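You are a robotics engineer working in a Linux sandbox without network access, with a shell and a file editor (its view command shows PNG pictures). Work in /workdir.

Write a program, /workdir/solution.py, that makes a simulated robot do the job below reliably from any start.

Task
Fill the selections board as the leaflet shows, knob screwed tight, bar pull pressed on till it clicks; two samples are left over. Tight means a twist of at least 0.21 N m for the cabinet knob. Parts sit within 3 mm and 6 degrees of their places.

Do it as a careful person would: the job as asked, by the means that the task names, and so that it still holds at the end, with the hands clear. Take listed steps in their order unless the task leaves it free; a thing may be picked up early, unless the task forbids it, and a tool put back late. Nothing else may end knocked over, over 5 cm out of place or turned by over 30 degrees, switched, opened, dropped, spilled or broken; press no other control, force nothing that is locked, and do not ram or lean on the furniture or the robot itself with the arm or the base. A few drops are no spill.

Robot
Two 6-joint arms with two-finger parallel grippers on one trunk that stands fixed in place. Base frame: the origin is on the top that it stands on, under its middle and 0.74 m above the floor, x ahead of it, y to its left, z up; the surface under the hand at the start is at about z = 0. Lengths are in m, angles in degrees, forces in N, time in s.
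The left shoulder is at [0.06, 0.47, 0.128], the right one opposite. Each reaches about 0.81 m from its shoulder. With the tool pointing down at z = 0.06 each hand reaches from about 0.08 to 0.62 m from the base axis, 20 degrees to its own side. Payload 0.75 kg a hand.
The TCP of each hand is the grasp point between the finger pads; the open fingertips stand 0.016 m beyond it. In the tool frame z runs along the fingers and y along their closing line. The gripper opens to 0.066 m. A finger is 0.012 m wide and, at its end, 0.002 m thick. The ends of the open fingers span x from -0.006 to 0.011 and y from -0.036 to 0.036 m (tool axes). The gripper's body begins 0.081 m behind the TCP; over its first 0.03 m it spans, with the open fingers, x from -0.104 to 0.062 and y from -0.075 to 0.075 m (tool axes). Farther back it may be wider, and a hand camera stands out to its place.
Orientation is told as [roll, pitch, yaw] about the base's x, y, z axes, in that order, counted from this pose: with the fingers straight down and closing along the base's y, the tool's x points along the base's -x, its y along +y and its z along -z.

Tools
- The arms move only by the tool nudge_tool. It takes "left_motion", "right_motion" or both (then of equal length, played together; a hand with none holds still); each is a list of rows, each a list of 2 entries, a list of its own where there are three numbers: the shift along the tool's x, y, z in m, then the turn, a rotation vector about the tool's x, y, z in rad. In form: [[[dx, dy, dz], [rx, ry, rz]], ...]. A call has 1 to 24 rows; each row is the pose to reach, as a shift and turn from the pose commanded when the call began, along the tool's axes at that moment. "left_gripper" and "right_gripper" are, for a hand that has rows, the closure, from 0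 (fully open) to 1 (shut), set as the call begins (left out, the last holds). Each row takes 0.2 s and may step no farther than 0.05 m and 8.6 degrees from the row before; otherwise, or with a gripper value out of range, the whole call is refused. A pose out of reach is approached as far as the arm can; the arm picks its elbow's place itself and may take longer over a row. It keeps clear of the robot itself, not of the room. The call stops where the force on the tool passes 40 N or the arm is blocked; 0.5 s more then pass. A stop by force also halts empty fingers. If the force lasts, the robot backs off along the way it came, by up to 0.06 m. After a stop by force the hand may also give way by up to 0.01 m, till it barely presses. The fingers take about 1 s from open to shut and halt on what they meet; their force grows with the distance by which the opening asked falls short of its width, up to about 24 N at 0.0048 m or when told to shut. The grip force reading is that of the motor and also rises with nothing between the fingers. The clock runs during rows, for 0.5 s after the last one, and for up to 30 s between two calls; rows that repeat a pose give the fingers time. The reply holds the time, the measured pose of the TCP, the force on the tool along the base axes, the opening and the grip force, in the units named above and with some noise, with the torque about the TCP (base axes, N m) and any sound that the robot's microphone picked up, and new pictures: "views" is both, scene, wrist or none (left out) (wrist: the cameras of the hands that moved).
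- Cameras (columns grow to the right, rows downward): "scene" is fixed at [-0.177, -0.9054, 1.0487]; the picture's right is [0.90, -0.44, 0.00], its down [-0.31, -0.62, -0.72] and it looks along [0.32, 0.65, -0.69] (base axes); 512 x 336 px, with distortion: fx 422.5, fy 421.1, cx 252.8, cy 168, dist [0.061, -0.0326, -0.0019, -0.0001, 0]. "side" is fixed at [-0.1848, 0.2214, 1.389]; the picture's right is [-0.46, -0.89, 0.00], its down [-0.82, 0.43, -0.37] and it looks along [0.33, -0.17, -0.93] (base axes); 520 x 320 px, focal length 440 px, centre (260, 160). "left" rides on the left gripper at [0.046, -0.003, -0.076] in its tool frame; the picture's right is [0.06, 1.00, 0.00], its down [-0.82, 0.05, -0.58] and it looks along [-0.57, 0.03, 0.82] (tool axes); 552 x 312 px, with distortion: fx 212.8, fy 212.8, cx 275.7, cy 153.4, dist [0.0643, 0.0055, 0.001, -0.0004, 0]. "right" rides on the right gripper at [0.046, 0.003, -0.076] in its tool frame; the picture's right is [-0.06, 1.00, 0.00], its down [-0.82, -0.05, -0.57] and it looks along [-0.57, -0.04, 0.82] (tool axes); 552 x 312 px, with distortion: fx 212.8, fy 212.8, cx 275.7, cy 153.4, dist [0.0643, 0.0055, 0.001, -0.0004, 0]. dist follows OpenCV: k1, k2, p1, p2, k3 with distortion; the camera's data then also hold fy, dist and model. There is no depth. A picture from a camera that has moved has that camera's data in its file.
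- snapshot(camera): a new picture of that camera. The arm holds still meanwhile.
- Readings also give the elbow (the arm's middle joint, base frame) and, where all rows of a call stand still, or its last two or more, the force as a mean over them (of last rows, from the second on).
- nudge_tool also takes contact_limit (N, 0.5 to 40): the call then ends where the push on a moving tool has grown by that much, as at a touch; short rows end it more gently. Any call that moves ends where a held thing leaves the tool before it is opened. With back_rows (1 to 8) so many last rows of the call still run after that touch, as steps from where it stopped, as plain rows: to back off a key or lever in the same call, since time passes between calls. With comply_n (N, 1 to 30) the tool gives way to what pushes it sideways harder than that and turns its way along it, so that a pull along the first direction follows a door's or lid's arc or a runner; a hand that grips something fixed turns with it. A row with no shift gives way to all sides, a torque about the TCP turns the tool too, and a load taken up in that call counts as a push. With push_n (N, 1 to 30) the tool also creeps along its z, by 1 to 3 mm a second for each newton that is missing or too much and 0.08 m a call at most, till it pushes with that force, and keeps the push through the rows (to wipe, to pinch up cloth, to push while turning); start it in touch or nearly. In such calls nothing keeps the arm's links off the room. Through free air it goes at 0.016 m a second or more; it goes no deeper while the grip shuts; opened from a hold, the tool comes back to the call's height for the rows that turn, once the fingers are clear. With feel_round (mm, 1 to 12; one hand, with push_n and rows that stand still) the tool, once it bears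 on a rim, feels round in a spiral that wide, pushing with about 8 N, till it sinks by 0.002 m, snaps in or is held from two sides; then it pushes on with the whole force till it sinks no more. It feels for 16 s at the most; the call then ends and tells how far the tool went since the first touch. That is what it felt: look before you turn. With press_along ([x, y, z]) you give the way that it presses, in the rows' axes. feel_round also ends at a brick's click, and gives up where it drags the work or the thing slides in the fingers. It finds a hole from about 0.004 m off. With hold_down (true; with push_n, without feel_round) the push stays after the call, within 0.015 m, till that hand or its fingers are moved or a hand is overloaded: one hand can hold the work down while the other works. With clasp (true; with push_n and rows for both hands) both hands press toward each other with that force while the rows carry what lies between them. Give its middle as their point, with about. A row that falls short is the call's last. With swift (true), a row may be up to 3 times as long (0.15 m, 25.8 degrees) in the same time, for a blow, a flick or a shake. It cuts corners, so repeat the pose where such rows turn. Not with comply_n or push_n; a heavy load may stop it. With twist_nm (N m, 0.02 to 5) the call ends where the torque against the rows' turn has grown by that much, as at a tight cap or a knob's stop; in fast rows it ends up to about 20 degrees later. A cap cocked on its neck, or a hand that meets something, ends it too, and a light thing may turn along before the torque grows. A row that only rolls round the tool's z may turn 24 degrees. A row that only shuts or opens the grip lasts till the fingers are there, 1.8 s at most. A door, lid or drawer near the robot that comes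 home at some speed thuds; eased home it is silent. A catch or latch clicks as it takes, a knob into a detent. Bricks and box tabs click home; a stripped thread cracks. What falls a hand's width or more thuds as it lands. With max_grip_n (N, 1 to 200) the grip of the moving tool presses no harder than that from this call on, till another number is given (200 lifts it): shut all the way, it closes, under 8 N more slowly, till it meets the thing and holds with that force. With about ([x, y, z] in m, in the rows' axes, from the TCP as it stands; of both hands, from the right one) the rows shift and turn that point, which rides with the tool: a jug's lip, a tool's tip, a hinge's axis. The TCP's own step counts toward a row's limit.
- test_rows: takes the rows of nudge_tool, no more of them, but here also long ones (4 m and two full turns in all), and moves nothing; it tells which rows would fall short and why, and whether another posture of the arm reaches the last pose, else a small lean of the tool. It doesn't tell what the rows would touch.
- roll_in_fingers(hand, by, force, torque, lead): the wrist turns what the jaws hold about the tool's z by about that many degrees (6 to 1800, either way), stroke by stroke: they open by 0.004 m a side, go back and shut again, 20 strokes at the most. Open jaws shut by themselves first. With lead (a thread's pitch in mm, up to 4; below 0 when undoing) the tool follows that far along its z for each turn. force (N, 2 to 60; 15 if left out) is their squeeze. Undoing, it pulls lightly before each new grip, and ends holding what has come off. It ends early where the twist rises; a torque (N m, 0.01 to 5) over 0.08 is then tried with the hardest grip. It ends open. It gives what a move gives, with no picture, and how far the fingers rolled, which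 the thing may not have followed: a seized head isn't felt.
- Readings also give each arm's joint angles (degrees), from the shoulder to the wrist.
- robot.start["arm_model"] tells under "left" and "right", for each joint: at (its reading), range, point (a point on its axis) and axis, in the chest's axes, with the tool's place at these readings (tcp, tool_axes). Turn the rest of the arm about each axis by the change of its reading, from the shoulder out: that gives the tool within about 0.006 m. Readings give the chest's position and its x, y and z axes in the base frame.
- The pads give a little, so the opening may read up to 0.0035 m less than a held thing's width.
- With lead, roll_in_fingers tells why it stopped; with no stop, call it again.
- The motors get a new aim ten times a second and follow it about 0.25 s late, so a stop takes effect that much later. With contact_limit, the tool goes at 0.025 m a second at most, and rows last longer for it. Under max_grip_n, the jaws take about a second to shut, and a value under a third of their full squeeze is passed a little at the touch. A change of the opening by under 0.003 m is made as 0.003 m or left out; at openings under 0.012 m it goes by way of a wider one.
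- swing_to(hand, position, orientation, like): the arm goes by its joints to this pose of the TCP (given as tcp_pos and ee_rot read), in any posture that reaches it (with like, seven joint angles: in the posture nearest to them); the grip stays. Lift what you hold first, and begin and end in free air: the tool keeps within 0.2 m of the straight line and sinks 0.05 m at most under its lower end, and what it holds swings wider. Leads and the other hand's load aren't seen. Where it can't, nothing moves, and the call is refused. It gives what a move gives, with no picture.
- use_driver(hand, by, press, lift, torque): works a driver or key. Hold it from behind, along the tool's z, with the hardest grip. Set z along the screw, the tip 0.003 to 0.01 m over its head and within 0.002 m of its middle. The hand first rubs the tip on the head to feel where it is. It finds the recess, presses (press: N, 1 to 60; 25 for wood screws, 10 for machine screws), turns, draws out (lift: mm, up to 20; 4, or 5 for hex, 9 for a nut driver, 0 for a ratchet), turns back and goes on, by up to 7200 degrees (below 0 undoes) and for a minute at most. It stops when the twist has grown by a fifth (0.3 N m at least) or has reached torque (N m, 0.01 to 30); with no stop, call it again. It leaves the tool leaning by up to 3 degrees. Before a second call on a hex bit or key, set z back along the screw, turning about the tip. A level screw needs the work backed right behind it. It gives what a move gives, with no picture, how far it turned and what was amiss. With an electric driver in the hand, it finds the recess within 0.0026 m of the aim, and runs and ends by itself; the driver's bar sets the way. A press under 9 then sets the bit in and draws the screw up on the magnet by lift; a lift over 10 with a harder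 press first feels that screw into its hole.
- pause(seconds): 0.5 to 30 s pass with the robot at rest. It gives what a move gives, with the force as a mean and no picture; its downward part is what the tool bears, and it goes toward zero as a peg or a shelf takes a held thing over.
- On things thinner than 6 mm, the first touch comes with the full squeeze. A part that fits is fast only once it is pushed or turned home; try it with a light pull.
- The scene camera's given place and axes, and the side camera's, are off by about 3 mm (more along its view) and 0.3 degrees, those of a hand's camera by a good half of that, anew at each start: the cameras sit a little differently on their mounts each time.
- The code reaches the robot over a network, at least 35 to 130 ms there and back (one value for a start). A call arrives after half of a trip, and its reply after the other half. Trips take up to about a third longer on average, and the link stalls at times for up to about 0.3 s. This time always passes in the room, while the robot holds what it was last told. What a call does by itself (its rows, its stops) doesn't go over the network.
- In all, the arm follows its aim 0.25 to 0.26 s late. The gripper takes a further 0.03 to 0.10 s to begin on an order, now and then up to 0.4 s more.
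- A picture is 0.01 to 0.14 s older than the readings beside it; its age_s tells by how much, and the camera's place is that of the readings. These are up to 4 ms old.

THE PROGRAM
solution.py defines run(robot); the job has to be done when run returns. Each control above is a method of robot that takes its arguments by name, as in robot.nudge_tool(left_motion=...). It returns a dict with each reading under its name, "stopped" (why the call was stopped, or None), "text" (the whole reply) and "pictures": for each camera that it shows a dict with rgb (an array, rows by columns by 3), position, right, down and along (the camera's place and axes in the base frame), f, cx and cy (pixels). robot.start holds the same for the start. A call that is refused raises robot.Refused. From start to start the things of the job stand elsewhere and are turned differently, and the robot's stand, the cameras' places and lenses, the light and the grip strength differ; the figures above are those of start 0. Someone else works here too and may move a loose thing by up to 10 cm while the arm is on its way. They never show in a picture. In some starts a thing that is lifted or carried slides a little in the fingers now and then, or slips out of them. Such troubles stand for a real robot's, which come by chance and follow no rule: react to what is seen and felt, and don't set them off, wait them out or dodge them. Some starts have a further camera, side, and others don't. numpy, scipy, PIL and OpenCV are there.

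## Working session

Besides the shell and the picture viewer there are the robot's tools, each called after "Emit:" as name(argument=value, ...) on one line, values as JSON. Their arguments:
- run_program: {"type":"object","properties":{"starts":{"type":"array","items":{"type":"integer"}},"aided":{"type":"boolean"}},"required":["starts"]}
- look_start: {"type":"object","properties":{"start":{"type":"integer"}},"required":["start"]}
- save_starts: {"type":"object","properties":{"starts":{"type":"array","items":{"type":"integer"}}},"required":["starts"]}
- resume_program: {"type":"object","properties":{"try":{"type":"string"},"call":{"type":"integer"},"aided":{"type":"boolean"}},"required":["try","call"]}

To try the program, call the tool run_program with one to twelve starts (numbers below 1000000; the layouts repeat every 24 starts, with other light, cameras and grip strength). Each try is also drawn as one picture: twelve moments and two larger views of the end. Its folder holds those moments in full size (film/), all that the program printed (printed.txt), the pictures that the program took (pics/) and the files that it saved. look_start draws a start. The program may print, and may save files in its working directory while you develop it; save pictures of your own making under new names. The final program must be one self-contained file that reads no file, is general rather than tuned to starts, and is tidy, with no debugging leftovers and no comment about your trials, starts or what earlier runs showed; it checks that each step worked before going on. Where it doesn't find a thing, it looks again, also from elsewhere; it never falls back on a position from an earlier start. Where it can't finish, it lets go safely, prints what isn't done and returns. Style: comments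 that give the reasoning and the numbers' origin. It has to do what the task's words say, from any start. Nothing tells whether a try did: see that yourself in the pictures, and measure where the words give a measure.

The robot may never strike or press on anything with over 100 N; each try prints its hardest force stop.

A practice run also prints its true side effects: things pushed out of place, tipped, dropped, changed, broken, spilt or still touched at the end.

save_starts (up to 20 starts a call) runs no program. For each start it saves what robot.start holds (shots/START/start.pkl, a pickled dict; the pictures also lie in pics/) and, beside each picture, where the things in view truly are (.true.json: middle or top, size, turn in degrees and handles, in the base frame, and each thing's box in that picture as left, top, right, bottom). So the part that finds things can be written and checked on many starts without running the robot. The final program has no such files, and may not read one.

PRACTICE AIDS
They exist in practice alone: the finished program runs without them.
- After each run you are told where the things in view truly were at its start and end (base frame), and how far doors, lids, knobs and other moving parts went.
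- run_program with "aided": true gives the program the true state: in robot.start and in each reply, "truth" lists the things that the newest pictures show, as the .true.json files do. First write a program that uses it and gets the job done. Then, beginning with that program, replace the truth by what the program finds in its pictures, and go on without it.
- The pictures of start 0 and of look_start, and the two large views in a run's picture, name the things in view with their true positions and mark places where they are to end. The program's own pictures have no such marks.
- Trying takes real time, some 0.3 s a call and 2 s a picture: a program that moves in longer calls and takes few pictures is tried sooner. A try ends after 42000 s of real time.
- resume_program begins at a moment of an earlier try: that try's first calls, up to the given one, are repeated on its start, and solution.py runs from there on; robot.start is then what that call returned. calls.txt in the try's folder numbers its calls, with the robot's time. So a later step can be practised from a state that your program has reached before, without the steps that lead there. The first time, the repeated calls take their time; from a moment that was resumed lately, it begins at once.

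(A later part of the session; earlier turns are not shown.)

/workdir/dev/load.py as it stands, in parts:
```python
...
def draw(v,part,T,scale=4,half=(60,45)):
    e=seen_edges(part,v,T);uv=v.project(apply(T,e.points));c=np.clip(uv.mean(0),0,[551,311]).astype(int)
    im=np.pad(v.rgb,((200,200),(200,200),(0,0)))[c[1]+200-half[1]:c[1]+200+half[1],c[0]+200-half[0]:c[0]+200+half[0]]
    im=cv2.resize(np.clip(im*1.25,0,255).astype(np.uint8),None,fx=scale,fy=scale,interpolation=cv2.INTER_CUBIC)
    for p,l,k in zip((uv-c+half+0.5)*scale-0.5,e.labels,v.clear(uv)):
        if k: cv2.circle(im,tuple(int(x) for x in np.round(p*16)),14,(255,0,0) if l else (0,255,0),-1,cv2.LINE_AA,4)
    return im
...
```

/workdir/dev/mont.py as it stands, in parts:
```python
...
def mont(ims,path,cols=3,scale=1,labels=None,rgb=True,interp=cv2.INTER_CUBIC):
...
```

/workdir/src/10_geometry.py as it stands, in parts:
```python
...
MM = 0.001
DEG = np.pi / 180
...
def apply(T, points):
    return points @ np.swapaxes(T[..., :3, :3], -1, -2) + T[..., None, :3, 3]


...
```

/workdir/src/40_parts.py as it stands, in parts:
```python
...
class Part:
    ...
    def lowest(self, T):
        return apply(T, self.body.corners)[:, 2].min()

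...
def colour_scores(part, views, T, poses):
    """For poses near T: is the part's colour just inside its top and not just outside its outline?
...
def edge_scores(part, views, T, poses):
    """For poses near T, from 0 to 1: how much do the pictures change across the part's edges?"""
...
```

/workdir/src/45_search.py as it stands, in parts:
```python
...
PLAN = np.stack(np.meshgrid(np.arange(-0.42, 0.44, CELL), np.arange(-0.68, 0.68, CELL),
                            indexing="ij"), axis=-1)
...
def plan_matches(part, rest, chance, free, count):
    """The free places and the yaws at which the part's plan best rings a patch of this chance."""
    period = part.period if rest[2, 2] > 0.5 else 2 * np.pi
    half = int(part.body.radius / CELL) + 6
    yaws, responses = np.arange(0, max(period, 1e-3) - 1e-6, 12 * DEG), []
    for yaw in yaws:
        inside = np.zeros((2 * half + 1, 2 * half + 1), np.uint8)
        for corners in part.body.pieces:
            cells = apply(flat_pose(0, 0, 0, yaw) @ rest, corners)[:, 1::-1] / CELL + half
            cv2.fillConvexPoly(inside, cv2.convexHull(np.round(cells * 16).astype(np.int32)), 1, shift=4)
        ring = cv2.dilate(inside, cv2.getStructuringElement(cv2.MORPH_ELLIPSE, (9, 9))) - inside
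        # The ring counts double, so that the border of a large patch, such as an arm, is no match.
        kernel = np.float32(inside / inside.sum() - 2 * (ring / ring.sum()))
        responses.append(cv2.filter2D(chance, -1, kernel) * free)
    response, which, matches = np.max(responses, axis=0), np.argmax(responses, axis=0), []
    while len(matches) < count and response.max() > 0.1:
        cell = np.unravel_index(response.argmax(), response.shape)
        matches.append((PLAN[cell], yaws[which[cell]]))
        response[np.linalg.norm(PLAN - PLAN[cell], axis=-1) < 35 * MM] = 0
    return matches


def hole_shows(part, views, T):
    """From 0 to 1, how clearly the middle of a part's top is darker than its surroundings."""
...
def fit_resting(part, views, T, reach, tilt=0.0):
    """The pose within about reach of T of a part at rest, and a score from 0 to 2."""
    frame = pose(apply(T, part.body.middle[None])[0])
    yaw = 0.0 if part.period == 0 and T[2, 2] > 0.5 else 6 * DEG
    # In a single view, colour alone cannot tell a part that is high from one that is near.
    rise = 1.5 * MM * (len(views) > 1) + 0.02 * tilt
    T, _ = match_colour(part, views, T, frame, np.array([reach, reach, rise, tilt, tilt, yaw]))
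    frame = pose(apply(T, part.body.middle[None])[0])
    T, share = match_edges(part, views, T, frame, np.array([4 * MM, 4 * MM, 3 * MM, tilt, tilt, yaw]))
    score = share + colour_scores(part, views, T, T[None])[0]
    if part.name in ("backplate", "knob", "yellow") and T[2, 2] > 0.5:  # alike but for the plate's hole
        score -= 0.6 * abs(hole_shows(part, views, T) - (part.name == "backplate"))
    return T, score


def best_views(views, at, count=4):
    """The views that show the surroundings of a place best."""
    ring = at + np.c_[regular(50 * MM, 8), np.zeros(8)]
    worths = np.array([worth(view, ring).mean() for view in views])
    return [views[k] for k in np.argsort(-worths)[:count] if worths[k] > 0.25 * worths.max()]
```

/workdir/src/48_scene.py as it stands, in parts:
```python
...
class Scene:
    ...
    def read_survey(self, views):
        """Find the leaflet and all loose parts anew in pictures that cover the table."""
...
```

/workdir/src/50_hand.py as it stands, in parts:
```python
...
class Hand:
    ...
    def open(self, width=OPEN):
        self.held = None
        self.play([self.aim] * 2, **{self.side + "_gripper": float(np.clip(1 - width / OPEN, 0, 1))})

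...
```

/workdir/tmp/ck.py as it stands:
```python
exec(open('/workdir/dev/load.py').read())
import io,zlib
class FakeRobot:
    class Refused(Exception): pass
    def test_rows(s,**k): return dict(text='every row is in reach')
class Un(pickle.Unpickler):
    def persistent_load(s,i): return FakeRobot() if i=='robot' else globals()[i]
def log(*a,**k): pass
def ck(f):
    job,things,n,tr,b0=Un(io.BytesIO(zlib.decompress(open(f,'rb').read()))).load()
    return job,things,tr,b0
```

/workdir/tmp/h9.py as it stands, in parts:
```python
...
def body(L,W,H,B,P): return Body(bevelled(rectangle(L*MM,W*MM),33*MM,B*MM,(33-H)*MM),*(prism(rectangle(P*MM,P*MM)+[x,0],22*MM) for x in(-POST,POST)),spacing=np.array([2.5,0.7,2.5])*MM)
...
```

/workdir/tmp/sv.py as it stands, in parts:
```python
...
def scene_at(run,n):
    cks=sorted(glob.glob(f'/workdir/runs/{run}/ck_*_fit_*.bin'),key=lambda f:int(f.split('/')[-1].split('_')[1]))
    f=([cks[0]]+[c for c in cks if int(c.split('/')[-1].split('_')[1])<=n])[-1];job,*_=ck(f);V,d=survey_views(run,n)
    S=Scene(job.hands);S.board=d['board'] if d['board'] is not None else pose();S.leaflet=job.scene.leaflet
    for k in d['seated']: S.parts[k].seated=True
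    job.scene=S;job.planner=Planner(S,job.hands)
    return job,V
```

```bash
cd /workdir && cat src/40_parts*
```

```text
# --------------------------------------------------------------------------------------
# The parts: their colours and shapes, and fitting them to pictures
# --------------------------------------------------------------------------------------
# Mean and spread of log brightness, warmth and greenness, each against the table's own.
# Taken that way they hold for every camera and light. Shade makes the first spread wide.
COLOURS = {
    "table": ((-0.15, 0.01, 0.0), (0.3, 0.04, 0.012)),
    "board": ((-0.4, -0.25, -0.05), (0.3, 0.04, 0.015)),
    "other": ((-0.5, 0.0, 0.0), (1.0, 0.5, 0.15)),
    "oak": ((-0.33, 0.41, 0.03), (0.22, 0.08, 0.02)),
    "walnut": ((-0.95, 0.31, -0.05), (0.22, 0.08, 0.02)),
    "marble": ((0.0, -0.14, -0.04), (0.22, 0.04, 0.012)),
    "granite": ((-1.35, -0.1, -0.06), (0.35, 0.09, 0.025)),
    "ash": ((-0.5, -0.12, -0.04), (0.18, 0.04, 0.012)),
    "teal": ((-0.58, -0.72, 0.21), (0.25, 0.15, 0.05)),
    "orange": ((-0.47, 0.68, -0.08), (0.25, 0.13, 0.025)),
    "green": ((-0.5, -0.08, 0.18), (0.25, 0.05, 0.025)),
    "blue": ((-0.85, -0.72, -0.1), (0.3, 0.1, 0.025)),
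    "yellow": ((-0.35, 0.74, 0.25), (0.22, 0.09, 0.025)),
    "pink": ((-0.33, 0.17, -0.19), (0.22, 0.07, 0.025)),
    "brass": ((-0.6, 0.7, 0.16), (0.4, 0.12, 0.025)),
}


def table_colour(views):
    """The logs of the table's colour, from the pictures' steep looks at the board's surroundings."""
    grid = np.mgrid[-0.16:0.16:0.01, -0.35:0.35:0.01, 0:1].reshape(3, -1).T
    grid = grid[(abs(grid[:, :2]) > np.array(BOARD_SIZE) / 2 + 15 * MM).any(axis=1)]
    values = []
    for view in views:
        uv = view.project(grid)
        steep = view.clear(uv) & (unit(view.pose[:3, 3] - grid)[:, 2] > 0.6)
        values.append(sample(view.logs(), uv[None])[0][steep])
    return np.median(np.concatenate(values), axis=0)


def read_colours(view, table):
    """Give a view the chance of each colour at each pixel, and channels for finding edges."""
    logs = cv2.GaussianBlur(view.logs(), (0, 0), 0.7) - np.float32(table)
    fits = {}
    for name, (mean, spread) in COLOURS.items():
        distance = (((logs - np.float32(mean)) / np.float32(spread)) ** 2).sum(axis=-1)
        fits[name] = (1 + distance / 5) ** -4 / np.float32(np.prod(spread))
    total = sum(fits.values())
    # Glare pales the glossy parts, brass can look like oak, and yellow in shade like brass.
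    passes_for = {"teal": {"other": 0.7}, "orange": {"other": 0.5}, "yellow": {"brass": 0.5},
                  "brass": {"oak": 0.7, "other": 0.4}}
    if view.pose[2, 3] < 0.2:  # this low, the gripper's shadow makes marble as grey as ash
        passes_for["marble"] = {"ash": 1.0}
    view.chances = {name: (fit + sum(share * fits[kin] for kin, share in passes_for.get(name, {}).items()))
                    / total for name, fit in fits.items()}
    r, g, b = np.moveaxis(view.rgb.astype(np.float32) / np.float32(np.exp(table[0])), -1, 0)
    view.opponents = np.dstack([(r + g + b) / 3, 1.5 * (r - b), 2 * g - r - b])


class Body:
    """A union of convex pieces, each given by rings of corners, anticlockwise, from below."""

    def __init__(self, *pieces, spacing=2.5 * MM):
        self.pieces = [grid.reshape(-1, 3) for grid in pieces]
        self.corners = np.concatenate(self.pieces)
        self.low, self.high = self.corners.min(axis=0), self.corners.max(axis=0)
        self.middle = (self.low + self.high) / 2
        self.radius = np.linalg.norm(self.corners - self.middle, axis=1).max()
        rows, self.planes = [], []
        for grid, corners in zip(pieces, self.pieces):
            ahead = np.roll(grid, -1, axis=1)
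            walls = unit(np.cross(ahead[1:] - grid[1:], grid[1:] - grid[:-1]))
            cap = np.broadcast_to(UP, walls[:1].shape)
            faces = np.concatenate([-cap, walls, cap])
            level = (grid, ahead, faces[:-1], faces[1:])
            rising = (grid[:-1], grid[1:], np.roll(walls, 1, axis=1), walls)
            for group in (level, rising):
                for a, b, one, other in zip(*(x.reshape(-1, 3) for x in group)):
                    count = max(1, int(np.linalg.norm((b - a) / spacing)))
                    rows += [(a + (k + 0.5) / count * (b - a), unit(b - a), one, other)
                             for k in range(count)]
            normals = np.vstack([-UP, walls.reshape(-1, 3), UP])
            self.planes.append((normals, (corners @ normals.T).max(axis=0)))
        # Points along all edges, each with the edge's direction and the two faces that meet there.
        self.points, self.tangents, self.one, self.other = np.array(rows).transpose(1, 0, 2)

    def distances(self, points):
        """How far each point is from the body, a little less off its corners; below zero inside."""
        return np.min([(points @ normals.T - offsets).max(axis=-1) for normals, offsets in self.planes], axis=0)

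    def pierced(self, points, eye, beyond, margin=-0.2 * MM):
        """Whether the sight lines to points meet a piece before them, or (beyond) anywhere."""
        hit = np.zeros(len(points), bool)
        for normals, offsets in self.planes:
            gap, rate = offsets + margin - normals @ eye, (points - eye) @ normals.T + 1e-12
            enter = np.where(rate < 0, gap / rate, 0).max(axis=1)
            leave = np.where(rate > 0, gap / rate, np.inf if beyond else 1).min(axis=1)
            hit |= enter < leave
        return hit

    def edges(self, eye):
        """The outline (label 1) and the sharp creases (label 0) as seen from eye."""
        sight = eye - self.points
        one, other = (sight * self.one).sum(axis=1) > 0, (sight * self.other).sum(axis=1) > 0
        outline = (one != other) & ~self.pierced(self.points, eye, True)
        crease = (one & other & ((self.one * self.other).sum(axis=1) < 0.9)
                  & ~self.pierced(self.points, eye, False))
        across = unit(np.cross(self.tangents, sight))
        across *= np.sign((across * (self.one + self.other)).sum(axis=1, keepdims=True))
        return Edges(self.points, self.tangents, across, outline.astype(int))[outline | crease]

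    def tops(self, eye, up, gap):
        """Points gap inside the rims of the upturned faces that are seen from eye."""
        face, beside = np.vstack([self.one, self.other]), np.vstack([self.other, self.one])
        points = np.vstack([self.points, self.points])
        cosine = (face * beside).sum(axis=1, keepdims=True)
        keep = ((face @ up > 0.8) & ((unit(eye - points) * face).sum(axis=1) > 0.2)
                & (cosine[:, 0] < 0.9))
        points = (points - gap * unit(beside - cosine * face))[keep]
        return points[~self.pierced(points, eye, False)]


def stack(*rings):
    """A piece of a body from (polygon, height) pairs."""
    return np.array([np.c_[polygon, np.full(len(polygon), z)] for polygon, z in rings])


def prism(polygon, height, foot=0.0):
    return stack((polygon, foot), (polygon, height))


def bevelled(polygon, height, bevel, foot=0.0):
    """A prism with its upper and lower edges bevelled; the polygon's corners must be alike."""
    sides = unit(np.roll(polygon, -1, axis=0) - polygon)
    before = np.roll(sides, 1, axis=0)
    inner = polygon + bevel * unit(sides - before) / np.sqrt((1 + sides[0] @ before[0]) / 2)
    return stack((inner, foot), (polygon, foot + bevel), (polygon, height - bevel), (inner, height))


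def disc(diameter):
    return regular(diameter, 32)


class Part:
    """A loose thing. Its frame is that of its seated attitude, the origin under its middle."""

    def __init__(self, name, colour, body, period, width, rests=(pose(),)):
        self.name, self.colour, self.body = name, colour, body
        self.period = period  # the turn about z after which it looks the same; 0 if round
        self.width = width  # between the fingers
        self.rests = rests  # the ways in which it can lie on a level top
        self.height = body.high[2]
        self.pose = None  # where it was last seen
        self.seated = False

    def off(self, T, seat):
        """At T, how far its highest corner is above where it belongs, and its middle beside that."""
        gaps = apply(T, self.body.corners) - apply(seat, self.body.corners)
        return gaps[:, 2].max(), np.linalg.norm(gaps.mean(axis=0)[:2])

    def lowest(self, T):
        return apply(T, self.body.corners)[:, 2].min()

    def twins(self):
        """The turns that leave it the same, for a round part in steps of 15 degrees."""
        return flat_pose(0, 0, 0, np.arange(0, 2 * np.pi - 1e-6, self.period or 15 * DEG))


POST = 32 * MM  # from the pull's middle to each of its posts


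def make_parts():
    # The bevels are those with which fits of seated parts come out at their true height.
    slab = Body(bevelled(rectangle(110 * MM, 46 * MM), 19 * MM, 0.4 * MM))
    square = Body(bevelled(rectangle(45 * MM, 45 * MM), 20 * MM, 0.8 * MM))
    hexagon = Body(bevelled(regular(42 * MM, 6), 18 * MM, 0.8 * MM))
    puck = Body(bevelled(disc(38 * MM), 18 * MM, 1.2 * MM))
    plate = Body(prism(disc(34 * MM), 10 * MM))
    head = [(disc(across * MM), z * MM) for across, z in ((30, 15.5), (32, 17.5), (32, 25.6), (26.3, 29))]
    knob = Body(prism(disc(17.2 * MM), 16 * MM), stack(*head))
    pull = Body(bevelled(rectangle(100 * MM, 12.2 * MM), 33 * MM, 1.1 * MM, 20.2 * MM),
                *(prism(rectangle(12.8 * MM, 12.8 * MM) + [x, 0], 22 * MM) for x in (-POST, POST)),
                spacing=np.array([2.5, 0.7, 2.5]) * MM)  # its short ends have to count in a fit, too
    on_its_side = pose([0, 16.5 * MM, 6.5 * MM], turn(0, 90 * DEG))
    toppled = pose([-16 * MM, 0, 8.6 * MM], turn(1, 69 * DEG))  # on the rims of its stem and head
    parts = ([Part(name, name, slab, 180 * DEG, 46 * MM) for name in ("oak", "walnut", "ash")]
             + [Part(name, name, square, 90 * DEG, 45 * MM) for name in ("marble", "granite")]
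             + [Part(name, name, hexagon, 60 * DEG, 42 * MM) for name in ("teal", "orange")]
             + [Part(name, name, puck, 0, 38 * MM) for name in ("green", "blue", "yellow", "pink")]
             + [Part("backplate", "brass", plate, 0, 34 * MM),
                Part("knob", "brass", knob, 0, 32 * MM, (pose(), toppled)),
                Part("pull", "brass", pull, 180 * DEG, 13 * MM, (pose(), on_its_side))])
    return {part.name: part for part in parts}


def stepped(T, frame, steps):
    """T after steps that are told in, and turn about the origin of, frame."""
    return frame @ moved(pose(), steps) @ inverse(frame) @ T


def seen_edges(part, view, T):
    return part.body.edges(apply(inverse(T), view.pose[None, :3, 3])[0])


def colour_scores(part, views, T, poses):
    """For poses near T: is the part's colour just inside its top and not just outside its outline?

    The sides don't count: they lie in shade or mirror the table."""
    sums, counts, sizes = np.zeros((2, len(poses))), np.zeros((2, len(poses))), np.zeros((2, 1))
    for view in views:
        eye = apply(inverse(T), view.pose[None, :3, 3])[0]
        gap = 2.2 * np.linalg.norm(eye) / view.focal[0]  # 2.2 px clear an edge's blur
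        edges = part.body.edges(eye)
        outside = (edges.points + gap * edges.outward)[edges.labels == 1]
        for k, points in enumerate((part.body.tops(eye, T[2, :3], gap), outside)):
            if len(points):
                uv = view.pixels(apply(inverse(view.pose) @ poses, points))
                clear = view.clear(uv)
                sums[k] += (sample(view.chances[part.colour], uv) * clear).sum(axis=1)
                counts[k] += clear.sum(axis=1)
                sizes[k] += len(points)
    inner, outer = sums / np.maximum(counts, 1)
    return (inner - outer) * np.minimum(counts / (0.25 * sizes + 1), 1).prod(axis=0)


def edge_scores(part, views, T, poses):
    """For poses near T, from 0 to 1: how much do the pictures change across the part's edges?"""
    sums, counts = np.zeros((2, len(poses)))
    for view in views:
        edges = seen_edges(part, view, T)
        _, normal = view.normals(inverse(view.pose) @ T, edges)
        uv = view.pixels(apply(inverse(view.pose) @ poses, edges.points))
        rise = np.linalg.norm(sample(view.opponents, uv + 0.6 * normal)
                              - sample(view.opponents, uv - 0.6 * normal), axis=-1)
        sums += (view.clear(uv) * rise / (rise + 0.08)).sum(axis=1)
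        counts += view.clear(uv).sum(axis=1)
    return sums / np.maximum(counts, 25)


def edge_and_colour_scores(part, views, T, poses):
    return edge_scores(part, views, T, poses) + 0.3 * colour_scores(part, views, T, poses)


def search_edges(part, views, T, frame, spread):
    """The pose within about spread of T at which the part's edges and colour show best."""
    free = np.eye(6)[np.asarray(spread) > 0]
    step = evolve(lambda steps, _: edge_and_colour_scores(part, views, T, stepped(T, frame, steps @ free)),
                  free @ spread, 5, 1500, 300)
    return stepped(T, frame, step @ free)


def match_colour(part, views, T, frame, spread, rounds=5):
    """The pose within about spread of T whose outline best rings the part's colour."""
    free = np.eye(6)[np.asarray(spread) > 0]
    step = evolve(lambda steps, _: colour_scores(part, views, T, stepped(T, frame, steps @ free)),
                  free @ spread, rounds, 100 * len(free), 40 * len(free))
    T = stepped(T, frame, step @ free)
    return T, colour_scores(part, views, T, T[None])[0]


def match_edges(part, views, T, frame, spread, start=None, sunk=-1.0, creases=False):
    """The pose within about spread of T that fits the pictures' edges, sought from start.

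    With it comes the share of its outline, and of its creases if asked, that lies on an edge.
    The part's edges up to the height sunk are taken to be hidden in a recess."""
    spread = np.maximum(spread, 1e-7)
    step = np.zeros(6) if start is None else difference(inverse(frame) @ start @ inverse(T) @ frame, pose())
    for reach in (3, 2.5, 2, 1.5):
        now, matches = stepped(T, frame, step), []
        for view in views:
            edges = seen_edges(part, view, now)
            uv, normal = view.normals(inverse(view.pose) @ now, edges)
            seen = view.clear(uv) & (edges.points[:, 2] > sunk)
            if seen.any():
                steps, rise = profiles(view.opponents, uv[seen], normal[seen], reach)
                offset, height = nearest_peak(steps, np.linalg.norm(rise, axis=-1), reach)
                matches.append((view, edges[seen], uv[seen] + offset[:, None] * normal[seen],
                                normal[seen], np.clip(height / 0.1, 0, 1) * (height > 0.035)))
        if not matches:
            return T, 0.0
        trust = np.concatenate([match[4] for match in matches])
        counted = creases | (np.concatenate([match[1].labels for match in matches]) == 1)

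        def misses(steps):
            poses = stepped(T, frame, step + steps)
            return np.hstack([((view.pixels(apply(inverse(view.pose) @ poses, edges.points)) - found)
                               * normal).sum(axis=-1) for view, edges, found, normal, _ in matches])

        for _ in range(3):
            miss, jacobian = slopes(misses, 6)
            weight = trust / (1 + (miss / (0.35 * reach)) ** 2)
            step = step - np.linalg.solve(jacobian.T @ (jacobian * weight[:, None]) + np.diag(spread**-2),
                                          jacobian.T @ (weight * miss) + step / spread**2)
        share = ((abs(miss) < 0.9) & (trust > 0) & counted).sum() / max(counted.sum(), 25)
    return stepped(T, frame, step), share
```

```bash
cd /workdir && cat src/60_plan*; cat tmp/f7.py tmp/sv.py tmp/f6.py
```

```text
# --------------------------------------------------------------------------------------
# Planning: which hand takes a part how, by way of which places, and along which path
# --------------------------------------------------------------------------------------
PAD = np.array([3.8 * MM, 0, TIP])  # midway between the fingertips, in the tool's frame
ROOMY = 40 * MM  # more room than this is not told apart
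FIRST_TURN = 255 * DEG  # the wrist's turn that works the knob onto its stud before it is let go


def grid(xs, ys, zs):
    return np.stack(np.meshgrid(xs, ys, zs), axis=-1).reshape(-1, 3) * MM


def finger_points(opening):
    """Points over both fingers, which taper from their feet to a tip of 12 by 2.5 mm."""
    z = np.array([16, 13, 10, 7, 4, 0, -5, -12, -20, -30, -41, -60])
    back, front, thick = (np.interp(z, [-81, -41, 16], sizes)
                          for sizes in ([-35, -23, -2], [35, 26, 10], [42, 31, 2.5]))
    points = np.vstack([np.c_[back + share * (front - back), outer * thick, z] for share, outer in
                        ((0, 0), (0, 1), (0.25, 1), (0.5, 1), (0.75, 1), (1, 1), (1, 0))])
    points = points * MM + [0, opening / 2, 0]
    return np.vstack([points, points * [1, -1, 1]])


# The gripper's body as the robot's description gives it, its camera, and the wrist behind it.
HOUSING = np.vstack([grid(np.linspace(-104, 62, 9), np.linspace(-75, 75, 8), [-81]),
                     grid([-104, 62], np.linspace(-75, 75, 6), [-111]),
                     grid(np.linspace(-70, 30, 4), [-75, 75], [-111]),
                     grid([32, 58], [-16, 16], [-71]),
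                     grid([-70, 0, 62], [-60, 0, 60], [-140]), grid([-45, 0, 45], [-45, 0, 45], [-190])])


def clearance(tools, points, obstacles, overhang=False):
    """For each pose of the tool, how far these points of it stay from the obstacles.

    With overhang, what is lower than all the points does not count. The table is granted
    10 mm: its height is well known, and a part that is set down touches it first."""
    points = apply(tools, points)
    low, high = points.min(axis=1), points.max(axis=1)
    room = np.minimum(low[:, 2] + 10 * MM, ROOMY)
    for body, T in obstacles:
        corners = apply(T, body.corners)
        near = ((low < corners.max(axis=0) + ROOMY) & (high > corners.min(axis=0) - ROOMY)).all(axis=1)
        if overhang:
            near &= low[:, 2] < corners[:, 2].max()
        local = apply(inverse(T), points[near])
        close = ((local > body.low - ROOMY) & (local < body.high + ROOMY)).all(axis=-1)
        distances = np.full(close.shape, ROOMY)
        distances[close] = body.distances(local[close])
        room[near] = np.minimum(room[near], distances.min(axis=1))
    return room


def shortage(have, want, least):
    """A cost that is 1 at want, grows fast below it and is endless below least."""
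    return np.where(have > least, (want / np.maximum(have, least)) ** 2, np.inf)


class Grasp:
    """The tool's pose in a part's frame, what it costs, and whether it can seat the part."""

    def __init__(self, tip, axes, cost=0.0, seats=True, on_tool=PAD):
        self.tool = pose(np.array(tip) * MM - axes @ on_tool, axes)
        self.cost, self.seats = cost, seats


def grasps(part):
    leans = np.array([0, -10, 10, -20, 20, -30, 30]) * DEG
    # Leaning forward costs more: the camera then looks flatly along the table.
    costs = (leans / np.where(leans > 0, 22 * DEG, 30 * DEG)) ** 2
    if part.name != "pull":
        # The fingertips end 3 mm above a recess's rim, and take the knob round its whole head.
        # A slab is held 20 mm off its middle, so that the camera sees both of its ends.
        along = -20 * (part.period == 180 * DEG)
        tip = {"backplate": 4, "knob": 12}.get(part.name, min(part.height / MM - 9, 10))
        yaw = 90 * DEG if part.period == 60 * DEG else 0  # a hexagon's flats face x
        axial = part.name == "knob"  # the wrist has to turn it about its own axis
        return [Grasp([along, 0, tip + 6 * abs(np.sin(lean))], tool_axes(yaw, lean), cost,
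                      not (axial and lean), PAD * [not axial, 1, 1])
                for lean, cost in zip(leans, costs) if part.name != "backplate" or abs(lean) < 25 * DEG]
    # Upright, the bar is held off its middle for the same reason.
    found = [Grasp([-16, 0, 21], tool_axes(0, lean), cost) for lean, cost in zip(leans[:3], costs)]
    lying = part.rests[1][:3, :3].T
    for yaw in (0, np.pi):
        found += [Grasp([0, -3 + 6 * abs(np.sin(lean)), 26.5], lying @ tool_axes(yaw, lean), cost, False)
                  for lean, cost in zip(leans[:5], costs)]
    # To stand it up, the fingers take a post, closing along the bar. Slanting by 36 degrees while
    # it lies and by 54 once it stands, the gripper's body stays just clear of the table.
    slanted = lying @ tool_axes(-90 * DEG, -36 * DEG)
    return found + [Grasp([x / MM, -0.8, 8], slanted, 0.0, False, np.array([-1.3 * MM, 0, TIP]))
                    for x in (-POST, POST)]


class Hold:
    """One hand's fingers round a part that is at pose, and how far they open there."""

    def __init__(self, hand, grasp, pose, opening):
        self.hand, self.grasp, self.pose, self.opening = hand, grasp, pose, opening
        self.tool = pose @ grasp.tool
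        self.way = hand.way_up(self.tool)


class Planner:
    RELAY = 3.0  # the cost of putting a part down and taking it up again

    def __init__(self, scene, hands):
        self.scene, self.hands = scene, hands

    def board_in_view(self, hand, tools):
        """How much of the board's pattern the camera sees ahead of the fingers; 1 is plenty."""
        local = apply(inverse(tools @ hand.mount()) @ self.scene.board, BOARD_EDGES.points[::4])
        uv = hand.lens.pixels(local)
        shown = hand.lens.clear(uv) & (uv[..., 1] < hand.lens.centre[1] + 20) & (local[..., 2] > 0)
        return (shown * (0.1 / np.maximum(local[..., 2], 0.08)) ** 2).sum(axis=1) / 30

    def rate(self, hand, part, tools, at_seat):
        """The cost of each of these poses of the tool, and the opening that suits it."""
        # Approaches begin 65 mm higher, and at 25 mm they still sweep by about 10 mm.
        midway, risen = (pose(tools[:, :3, 3] + height * hand.way_up(tools), tools[:, :3, :3])
                         for height in (25 * MM, 65 * MM))
        costs = shortage(np.minimum(hand.reaches(tools), hand.reaches(risen)), 10 * DEG, 3.5 * DEG)
        # Far out, a jerk of the shoulder moves the tool by 4 mm; a wound wrist makes for long ways.
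        far = np.linalg.norm(tools[:, :2, 3] - hand.shoulder[:2], axis=1)
        costs += (np.maximum(far - 0.5, 0) / 0.08) ** 2 + 0.3 * np.nan_to_num(hand.wound(tools) / np.pi) ** 2
        costs += (tools[:, 2, 1] / 0.2) ** 2  # the fingers should close level
        if at_seat and part.name == "knob":
            costs[hand.wound(tools) > 165 * DEG - FIRST_TURN] = np.inf
        openings, some = np.zeros(len(tools)), np.isfinite(costs)
        if some.any():
            tools, obstacles = tools[some], self.scene.obstacles(part)
            room = np.minimum(*(clearance(T, HOUSING, obstacles) for T in (tools, risen[some])))
            costs[some] += shortage(room, 13 * MM, 6 * MM)
            # The tool swerves by up to 5 mm as it lifts, so the fingers open wide where they can.
            widths = part.width + np.array([18, 12, 8]) * MM
            tight = np.array([shortage(clearance(tools, fingers, obstacles, True), 4 * MM, MM)
                              + shortage(clearance(midway[some], fingers, self.scene.robot), 10 * MM, 4 * MM)
                              for fingers in map(finger_points, widths)]) + [[0], [0.4], [1.2]]
            costs[some] += tight.min(axis=0)
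            openings[some] = widths[tight.argmin(axis=0)]
            if at_seat:
                costs[some] += 0.5 / (0.2 + self.board_in_view(hand, tools))
        return costs, openings

    def relay_poses(self, part):
        """A few roomy places, handy for one arm or for both, in every attitude."""
        places, room = self.scene.free_places(part)
        if not len(places):
            return []
        # An arm works best about 0.4 m from its shoulder.
        strain = [abs(np.linalg.norm(places - hand.shoulder[:2], axis=1) - 0.4) for hand in self.hands]
        chosen = []
        for awkward in strain + [np.maximum(*strain)]:
            merit = np.minimum(room, 70 * MM) - 0.3 * awkward
            for _ in range(2):
                chosen.append(places[merit.argmax()])
                merit[np.linalg.norm(places - chosen[-1], axis=1) < 80 * MM] -= 1
        rests = part.rests[:1] if part.pose[2, 2] > 0.5 else part.rests  # what stands is not laid down
        return [flat_pose(*at, 0, yaw) @ rest for at in np.unique(chosen, axis=0) for rest in rests
                for yaw in np.arange(0, (part.period if rest[2, 2] > 0.5 else 2 * np.pi) or 1e-3, 30 * DEG)]

    def table_of_costs(self, part, poses, ways, seat=None):
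        """Costs and openings by pose of the part, way of holding it and twin of that pose."""
        twins = np.array(poses)[:, None] @ part.twins()
        costs, openings = np.full((2, len(poses), len(ways), twins.shape[1]), np.inf)
        for k, (hand, grasp) in enumerate(ways):
            if grasp.seats or not seat:
                rated = self.rate(hand, part, (twins @ grasp.tool).reshape(-1, 4, 4), seat)
                costs[:, k], openings[:, k] = np.reshape(rated, (2, len(poses), -1))
        return twins, costs + np.array([grasp.cost for _, grasp in ways])[:, None], openings

    def at_seat(self, part, ways):
        # At its seat a part is reckoned 2 mm high: it may drop the last bit.
        seat = shifted(self.scene.board @ self.scene.seat(part), 2 * MM * UP)
        return self.table_of_costs(part, [seat], ways, True)

    def best_at_seat(self, part, choices):
        """The best hold on a seated part with one of these grasps."""
        ways = [(hand, grasp) for hand in self.hands for grasp in choices]
        (twins,), (costs,), (openings,) = self.at_seat(part, ways)
        if np.isinf(costs.min()):
            raise Trouble(f"no hand can get at the {part.name} on the board")
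        way, twin = np.unravel_index(costs.argmin(), costs.shape)
        return Hold(*ways[way], shifted(twins[twin], -2 * MM * UP), openings[way, twin])

    def next_move(self, part, possible):
        """The holds at which to take a part and to let it go, and whether that is its seat.

        Holds that the test possible turns down are left out."""
        ways = [(hand, grasp) for hand in self.hands for grasp in grasps(part)]
        tables = [self.table_of_costs(part, [part.pose], ways), self.at_seat(part, ways)]
        relays = self.relay_poses(part)
        tables += [self.table_of_costs(part, relays, ways)] if relays else []
        twins, costs, openings = (np.concatenate(column) for column in zip(*tables))
        for _ in range(40):
            best = costs.min(axis=2)
            # What is still to pay once the part lies at each pose: 0 is its start and 1 its seat.
            onward = np.where(np.arange(len(best)) == 1, 0.0, np.inf)
            for _ in range(2 * bool(relays)):
                onward[2:] = self.RELAY + (best[2:] + (best + onward[:, None]).min(axis=0)).min(axis=1)
            total = best[0] + best + onward[:, None]
            if np.isinf(total.min()):
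                break
            target, way = np.unravel_index(total.argmin(), total.shape)
            holds = []
            for k in (0, target):
                twin = costs[k, way].argmin()
                hold = Hold(*ways[way], twins[k, twin], openings[k, way, twin])
                hold.cost = total.min()  #D
                if not possible(hold):
                    log('refused', part.name, k, way, twin)  #D
                    costs[k, way, twin] = np.inf
                    break
                holds.append(hold)
            else:
                return *holds, target == 1
        raise Trouble(f"no hand can take the {part.name} from where it is to its place")

    def way_out(self, hand):
        """The level step, if one is needed, that keeps a part from catching on a neighbour as it rises."""
        steps = np.c_[np.vstack([[0, 0], regular(13 * MM, 12)]), np.zeros(13)]
        points = np.vstack([finger_points(hand.width), apply(hand.grip, hand.held.body.points)])
        tools = pose(hand.tool[:3, 3] + steps + 5 * MM * UP, hand.tool[:3, :3])
        room = clearance(tools, points, self.scene.obstacles(hand.held), True)
        return steps[room.argmax()] * (room.max() > room[0] + 2 * MM)

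    def route(self, hand, goal, then=(), must=False):
        """Rows from where the hand is to goal.

        None if every path is too tight, or if the controller would not go on to the poses then.
        With must, the least tight one will do."""
        if hand.reaches(goal) < 0:
            return None
        points = np.vstack([HOUSING, finger_points(hand.width)[::2]])
        if hand.held:
            points = np.vstack([points, apply(hand.grip, hand.held.body.points[::5])])
        obstacles = self.scene.obstacles(hand.held)
        found, roomy = [], False
        for count, (path, detour) in enumerate(paths(hand, goal)):
            room = clearance(np.array(path), points, obstacles)
            roomy |= room.min() > min(room[0], room[-1], 16 * MM) - 2 * MM
            if must or room.min() > min(room[0], room[-1], 6 * MM) - MM:
                danger = ((20 * MM / np.maximum(room, MM)) ** 3 - (20 * MM / ROOMY) ** 3).sum()
                found.append((danger + detour, path))
            if roomy and count >= 11:
                break
        for _, path in sorted(found, key=lambda entry: entry[0])[:12 if must else 3]:
            if hand.allowed(path, then):
                self.last_room = clearance(np.array(path), points, obstacles)  #D
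                return path
        return None


def paths(hand, goal):
    """Ways to goal that go up, across by the joints, and down, each with a cost for its detour.

    Twelve plain ones come first. The others bend at random, for the gripper's wide body may have
    to turn sooner, later or elsewhere so as not to swing into the leaflet or the mast."""
    random = np.random.default_rng(0)
    for bent in [False] + [True] * 6:
        for height in (70 * MM, 100 * MM, 140 * MM, 200 * MM):
            a, b = (highest(hand, T, height) for T in (hand.aim, goal))
            for fold in (0, 0.5, 1):
                if not bent:
                    across = hand.arc(b, a, fold)
                else:
                    first, last = hand.joints_for(np.array([a, b]))
                    q = first + random.uniform(0, 1, 4)[[0, 1, 1, 2, 1, 3]] * (last - first)
                    q[0] += random.uniform(-1, 1) * 35 * DEG
                    via = hand.tool_at(q + fold * random.uniform() * np.nan_to_num(FOLDED - q))
                    across = hand.arc(via, a) + hand.arc(b, via)
                # The arm trails its aim, so it waits a row at each corner.
                yield hand.line(a, 15 * MM) + across + [b] + hand.line(goal, 15 * MM, b), 20 * height + 2 * fold


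def above(tool, height=40 * MM, way=UP):
    return shifted(tool, height * way)


def highest(hand, tool, height):
    """The tool raised to this height, or as far toward it as the arm reaches."""
    poses = pose(tool[:3, 3] + np.linspace(0, max(height - tool[2, 3], 0), 12)[:, None] * UP, tool[:3, :3])
    margins = hand.reaches(poses)
    return poses[np.cumprod(margins > min(2 * DEG, margins[0] - 0.5 * DEG)).sum() - 1]


exec(open('/workdir/tmp/sv.py').read())
import re
for a in sys.argv[1:]:
  for run in sorted(glob.glob(f"/workdir/runs/{a.split(':')[0]}")):
    run=run.split('/')[-1]
    for l in open(f'/workdir/runs/{run}/log.txt'):
        w=l.split()
        if len(w)>2 and w[1]=='survey' and w[2]!='skips' and (':' not in a or w[0] in a.split(':')[1].split(',')):
            job,V=scene_at(run,int(w[0]));S=job.scene;t0=time.time();S.read_survey(V);out=[]
            old={k:np.array(v.split(),float) for k,v in re.findall(r'(\w+):\[(.*?)\]',l)}
            for k,p in S.parts.items():
                if p.seated: continue
                if p.pose is None: out.append(k+':MISSING'+('' if k in old else '(was)'));continue
                tilt=np.degrees(np.arccos(np.clip(p.pose[2,2],-1,1)))
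                if k not in old or np.linalg.norm(p.pose[:3,3]*1000-old[k])>2.5 or (tilt>3 and k!='pull') or p.score<1.3:
                    out.append(f"{k}:{(apply(p.pose,p.body.middle[None])[0]*1000).round()} t{tilt:.0f} s{p.score:.2f}")
            kn=[max([c[0] for c in S.candidates if c[1].name=='knob' and (c[2][2,2]>0.5)==u]+[0]) for u in(True,False)]
            print(run,w[0],round(time.time()-t0),'knob',np.round(kn,2),*out,flush=True)
exec(open('/workdir/dev/show.py').read().split("if __name__")[0]);exec(open('/workdir/tmp/ck.py').read().split('\n',1)[1])
def survey_views(run,n):
    """the views of the survey that ended at call n"""
    D=load(run);L=[int(l.split()[0]) for l in open(f'/workdir/runs/{run}/log.txt') if (' find board' in l or ' calibrated' in l) and int(l.split()[0])<n]
    return [view(D[k]) for k in sorted(D) if L[-1]<k<=n],D[max(k for k in D if k<=n)]
def scene_at(run,n):
    cks=sorted(glob.glob(f'/workdir/runs/{run}/ck_*_fit_*.bin'),key=lambda f:int(f.split('/')[-1].split('_')[1]))
    f=([cks[0]]+[c for c in cks if int(c.split('/')[-1].split('_')[1])<=n])[-1];job,*_=ck(f);V,d=survey_views(run,n)
    S=Scene(job.hands);S.board=d['board'] if d['board'] is not None else pose();S.leaflet=job.scene.leaflet
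    for k in d['seated']: S.parts[k].seated=True
    job.scene=S;job.planner=Planner(S,job.hands)
    return job,V
exec(open('/workdir/tmp/sv.py').read())
p=PARTS['knob'];ims=[]
D=load('033_start103');close=[view(D[n]) for n in(973,1049,1135)]
job,V=scene_at('033_start103',1128)
for tilt in(60,67,75):
    rest=pose(rotation=turn(1,tilt*DEG));rest=shifted(rest,-apply(rest,p.body.middle[None])[0]*[1,1,0]-p.lowest(rest)*UP)
    best=None
    for yaw in range(0,360,30):
        T,s=fit_resting(p,best_views(V,np.array([.141,-.027,0])),flat_pose(.141,-.027,0,yaw*DEG)@rest,4*MM,0)
        if best is None or s>best[0]: best=s,yaw,T
    s,yaw,T=best;print(tilt,round(s,2),yaw,apply(T,p.body.middle[None])*1000,p.lowest(T)*1000)
    for v in close[1:]:
        T2,s2=fit_resting(p,[v],T,3*MM,3*DEG);print('   ',round(s2,2),np.degrees(np.arccos(T2[2,2])).round(),apply(T2,p.body.middle[None])*1000,p.lowest(T2)*1000)
    ims+=[draw(v,p,T2,3,(60,60)),draw(best_views(V,T[:3,3])[0],p,T,9,(20,20))]
mont(ims,'/workdir/tmp/a.png',6)
```

```bash
cd /workdir && cp -r src tmp/src_ctx9 && python3 - <<'E'
import re
p='src/45_search.py';s=open(p).read()
s=s.replace('''        matches.append((PLAN[cell], yaws[which[cell]]))
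        response[np.linalg.norm(PLAN - PLAN[cell], axis=-1) < 35 * MM] = 0
    return matches
''','''        matches.append((PLAN[cell], yaws[which[cell]]))
        response[np.linalg.norm(PLAN - PLAN[cell], axis=-1) < 35 * MM] = 0
    if period and not part.period:  # a round part that has toppled has too round a plan to show its yaw
        return [(at, yaw) for at, _ in matches for yaw in yaws[::3]]
    return matches
''')
s=s.replace('''    yaw = 0.0 if part.period == 0 and T[2, 2] > 0.5 else 6 * DEG
''','''    yaw = 6 * DEG if part.period else 15 * DEG * (T[2, 2] < 0.5)
''')
open(p,'w').write(s)
E
cat dev/mk.sh dev/final.sh dev/res.sh; dev/mk.sh; time python3 tmp/f7.py 033_start103:966,1042,1128
```

```text
#!/bin/bash
cd /workdir; cat src/[0-8]*.py dev/debug.py "$@" > solution.py; python3 -m py_compile solution.py
#!/bin/bash
cd /workdir; cat src/[0-8]*.py | grep -v '#D$' > solution.py; python3 -m py_compile solution.py
#!/bin/bash
# res.sh CHECKPOINT SCRIPT : build a solution that resumes at the checkpoint and runs go(job,*things) of SCRIPT
cd /workdir; cat src/[0-8]*.py dev/debug.py $2 > solution.py
echo "BLOB='$(base64 -w0 $1)'
def run(robot):
    job,things=restore(robot,BLOB)
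    try: go(job,*things)
    finally: finish()" >> solution.py
python3 -m py_compile solution.py; ls -la solution.py
033_start103 966 11 knob [1.62 1.64] knob:[141. -27.  13.] t69 s1.64
033_start103 1042 11 knob [1.25 1.6 ] knob:[142. -28.  15.] t69 s1.60
033_start103 1128 11 knob [1.37 1.58] knob:[141. -27.  15.] t69 s1.58
real	0m37.474s
user	0m37.480s
sys	0m0.368s
```

```bash
cd /workdir && (timeout 560 python3 tmp/f7.py '027_*' '028_*' > tmp/o1.txt 2>&1 &) ; timeout 560 python3 tmp/f7.py '029_*' '033_*' > tmp/o2.txt 2>&1; sleep 5; cut -c1-170 tmp/o1.txt tmp/o2.txt
```

```text
027_start24 95 11 knob [1.32 1.44] knob:[  78. -439.   13.] t69 s1.44
027_start24 378 11 knob [1.81 1.48]
027_start25 93 10 knob [1.82 1.58] ash:[ 55. 310.  10.] t0 s1.18
027_start26 95 12 knob [1.78 1.57]
027_start26 299 9 knob [1.78 1.51] granite:[ 6.  3. 28.] t10 s1.72
027_start29 95 11 knob [1.83 1.52]
027_start35 95 11 knob [1.65 1.41]
027_start35 174 11 knob [1.66 1.52]
027_start38 95 12 knob [1.74 1.52]
028_start39 95 12 knob [1.8  1.44]
028_start41 95 12 knob [1.89 1.4 ]
028_start41 172 12 knob [1.83 1.46]
028_start41 909 4 knob [0 0]
028_start42 95 12 knob [1.65 1.42]
028_start42 386 10 knob [1.76 1.68]
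028_start42 628 12 knob [1.67 1.35]
028_start42 713 12 knob [1.64 1.39]
028_start42 800 13 knob [1.77 1.73]
028_start42 884 12 knob [1.69 1.39]
028_start42 969 12 knob [1.68 1.38]
028_start48 95 13 knob [1.35 1.46] knob:[  75. -437.   15.] t69 s1.46
028_start50 95 12 knob [1.74 1.48]
028_start50 379 9 knob [1.61 1.47]
028_start50 635 12 knob [1.72 1.34]
028_start59 95 12 knob [1.75 1.48]
029_start43 95 10 knob [1.78 1.4 ]
029_start44 95 11 knob [1.74 1.45]
029_start44 340 12 knob [1.73 1.42]
029_start46 93 10 knob [1.85 1.5 ]
029_start46 403 8 knob [1.83 1.59]
029_start46 477 11 knob [1.65 1.4 ]
029_start46 548 8 knob [1.84 1.44]
029_start46 619 12 knob [1.82 1.47]
029_start46 690 11 knob [1.67 1.43]
029_start47 95 13 knob [1.86 1.35]
029_start47 324 14 knob [1.91 1.37]
029_start49 93 12 knob [1.88 1.59] ash:[ 54. 310.  11.] t0 s1.27 granite:[-156.  287.    9.] t0 s1.20
029_start66 95 11 knob [1.51 1.45]
029_start66 172 12 knob [1.55 1.51]
033_start102 95 13 knob [1.64 1.47]
033_start102 455 10 knob [1.61 1.36]
033_start103 95 12 knob [1.88 1.46]
033_start103 593 13 knob [1.84 1.4 ]
033_start103 798 13 knob [1.77 1.52]
033_start103 879 14 knob [1.81 1.46]
033_start103 966 13 knob [1.62 1.64] knob:[141. -27.  13.] t69 s1.64
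033_start103 1042 13 knob [1.25 1.6 ] knob:[142. -28.  15.] t69 s1.60
033_start103 1128 13 knob [1.37 1.58] knob:[141. -27.  15.] t69 s1.58
033_start104 95 11 knob [1.67 1.39]
033_start114 95 11 knob [1.69 1.45]
033_start94 93 12 knob [1.82 1.4 ]
033_start94 368 9 knob [1.76 1.51]
033_start99 95 13 knob [1.6  1.25] granite:[-259.  205.    9.] t0 s1.29
033_start99 319 13 knob [1.88 1.38]
```

```bash
cd /workdir && cat > tmp/f8.py <<'E'
exec(open('/workdir/tmp/sv.py').read())
ims=[]
for run,n in [('027_start24',95),('028_start48',95),('033_start103',966),('033_start103',1128),('029_start66',172)]:
    job,V=scene_at(run,n);S=job.scene;S.read_survey(V);p=S.parts['knob']
    at=apply(p.pose,p.body.middle[None])[0]
    for u in (True,False):
        c=[c for c in S.candidates if c[1].name=='knob' and (c[2][2,2]>0.5)==u and np.linalg.norm(apply(c[2],p.body.middle[None])[0]-at)<0.025]
        s,_,T=max(c,key=lambda c:c[0]);B=best_views(V,at)
        print(run,n,u,round(s,2),(apply(T,p.body.middle[None])[0]*1000).round(),'low',round(p.lowest(T)*1000,1),'hole',round(hole_shows(p,B,T),2),'col',colour_scores(p,B,T,T[None]).round(2),'edge',edge_scores(p,B,T,T[None]).round(2),len(B))
        ims+=[draw(v,p,T,6,(22,22)) for v in (B+B+B)[:3]]
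mont(ims,'/workdir/tmp/a.png',6)
E
python3 tmp/f8.py
```

```text
027_start24 95 True 1.05 [  77. -439.   13.] low -1.9 hole 0.0 col [0.64] edge [0.39] 3
027_start24 95 False 1.44 [  78. -439.   13.] low -0.6 hole 0.0 col [0.81] edge [0.5] 3
028_start48 95 True 0.96 [  75. -438.   14.] low -0.7 hole 0.0 col [0.63] edge [0.38] 2
028_start48 95 False 1.46 [  75. -437.   15.] low 0.7 hole 0.0 col [0.78] edge [0.48] 2
033_start103 966 True 0.97 [136. -27.   9.] low -5.2 hole 0.0 col [0.84] edge [0.49] 4
033_start103 966 False 1.64 [141. -27.  13.] low -0.4 hole 0.0 col [0.73] edge [0.7] 4
033_start103 1128 True 1.14 [137. -27.   9.] low -5.7 hole 0.0 col [0.8] edge [0.52] 4
033_start103 1128 False 1.58 [141. -27.  15.] low 0.7 hole 0.0 col [0.7] edge [0.7] 4
029_start66 172 True 1.55 [-233. -240.   14.] low -0.7 hole 0.0 col [0.86] edge [0.74] 2
029_start66 172 False 1.51 [-240. -239.   15.] low 1.1 hole 0.0 col [0.83] edge [0.64] 2
```

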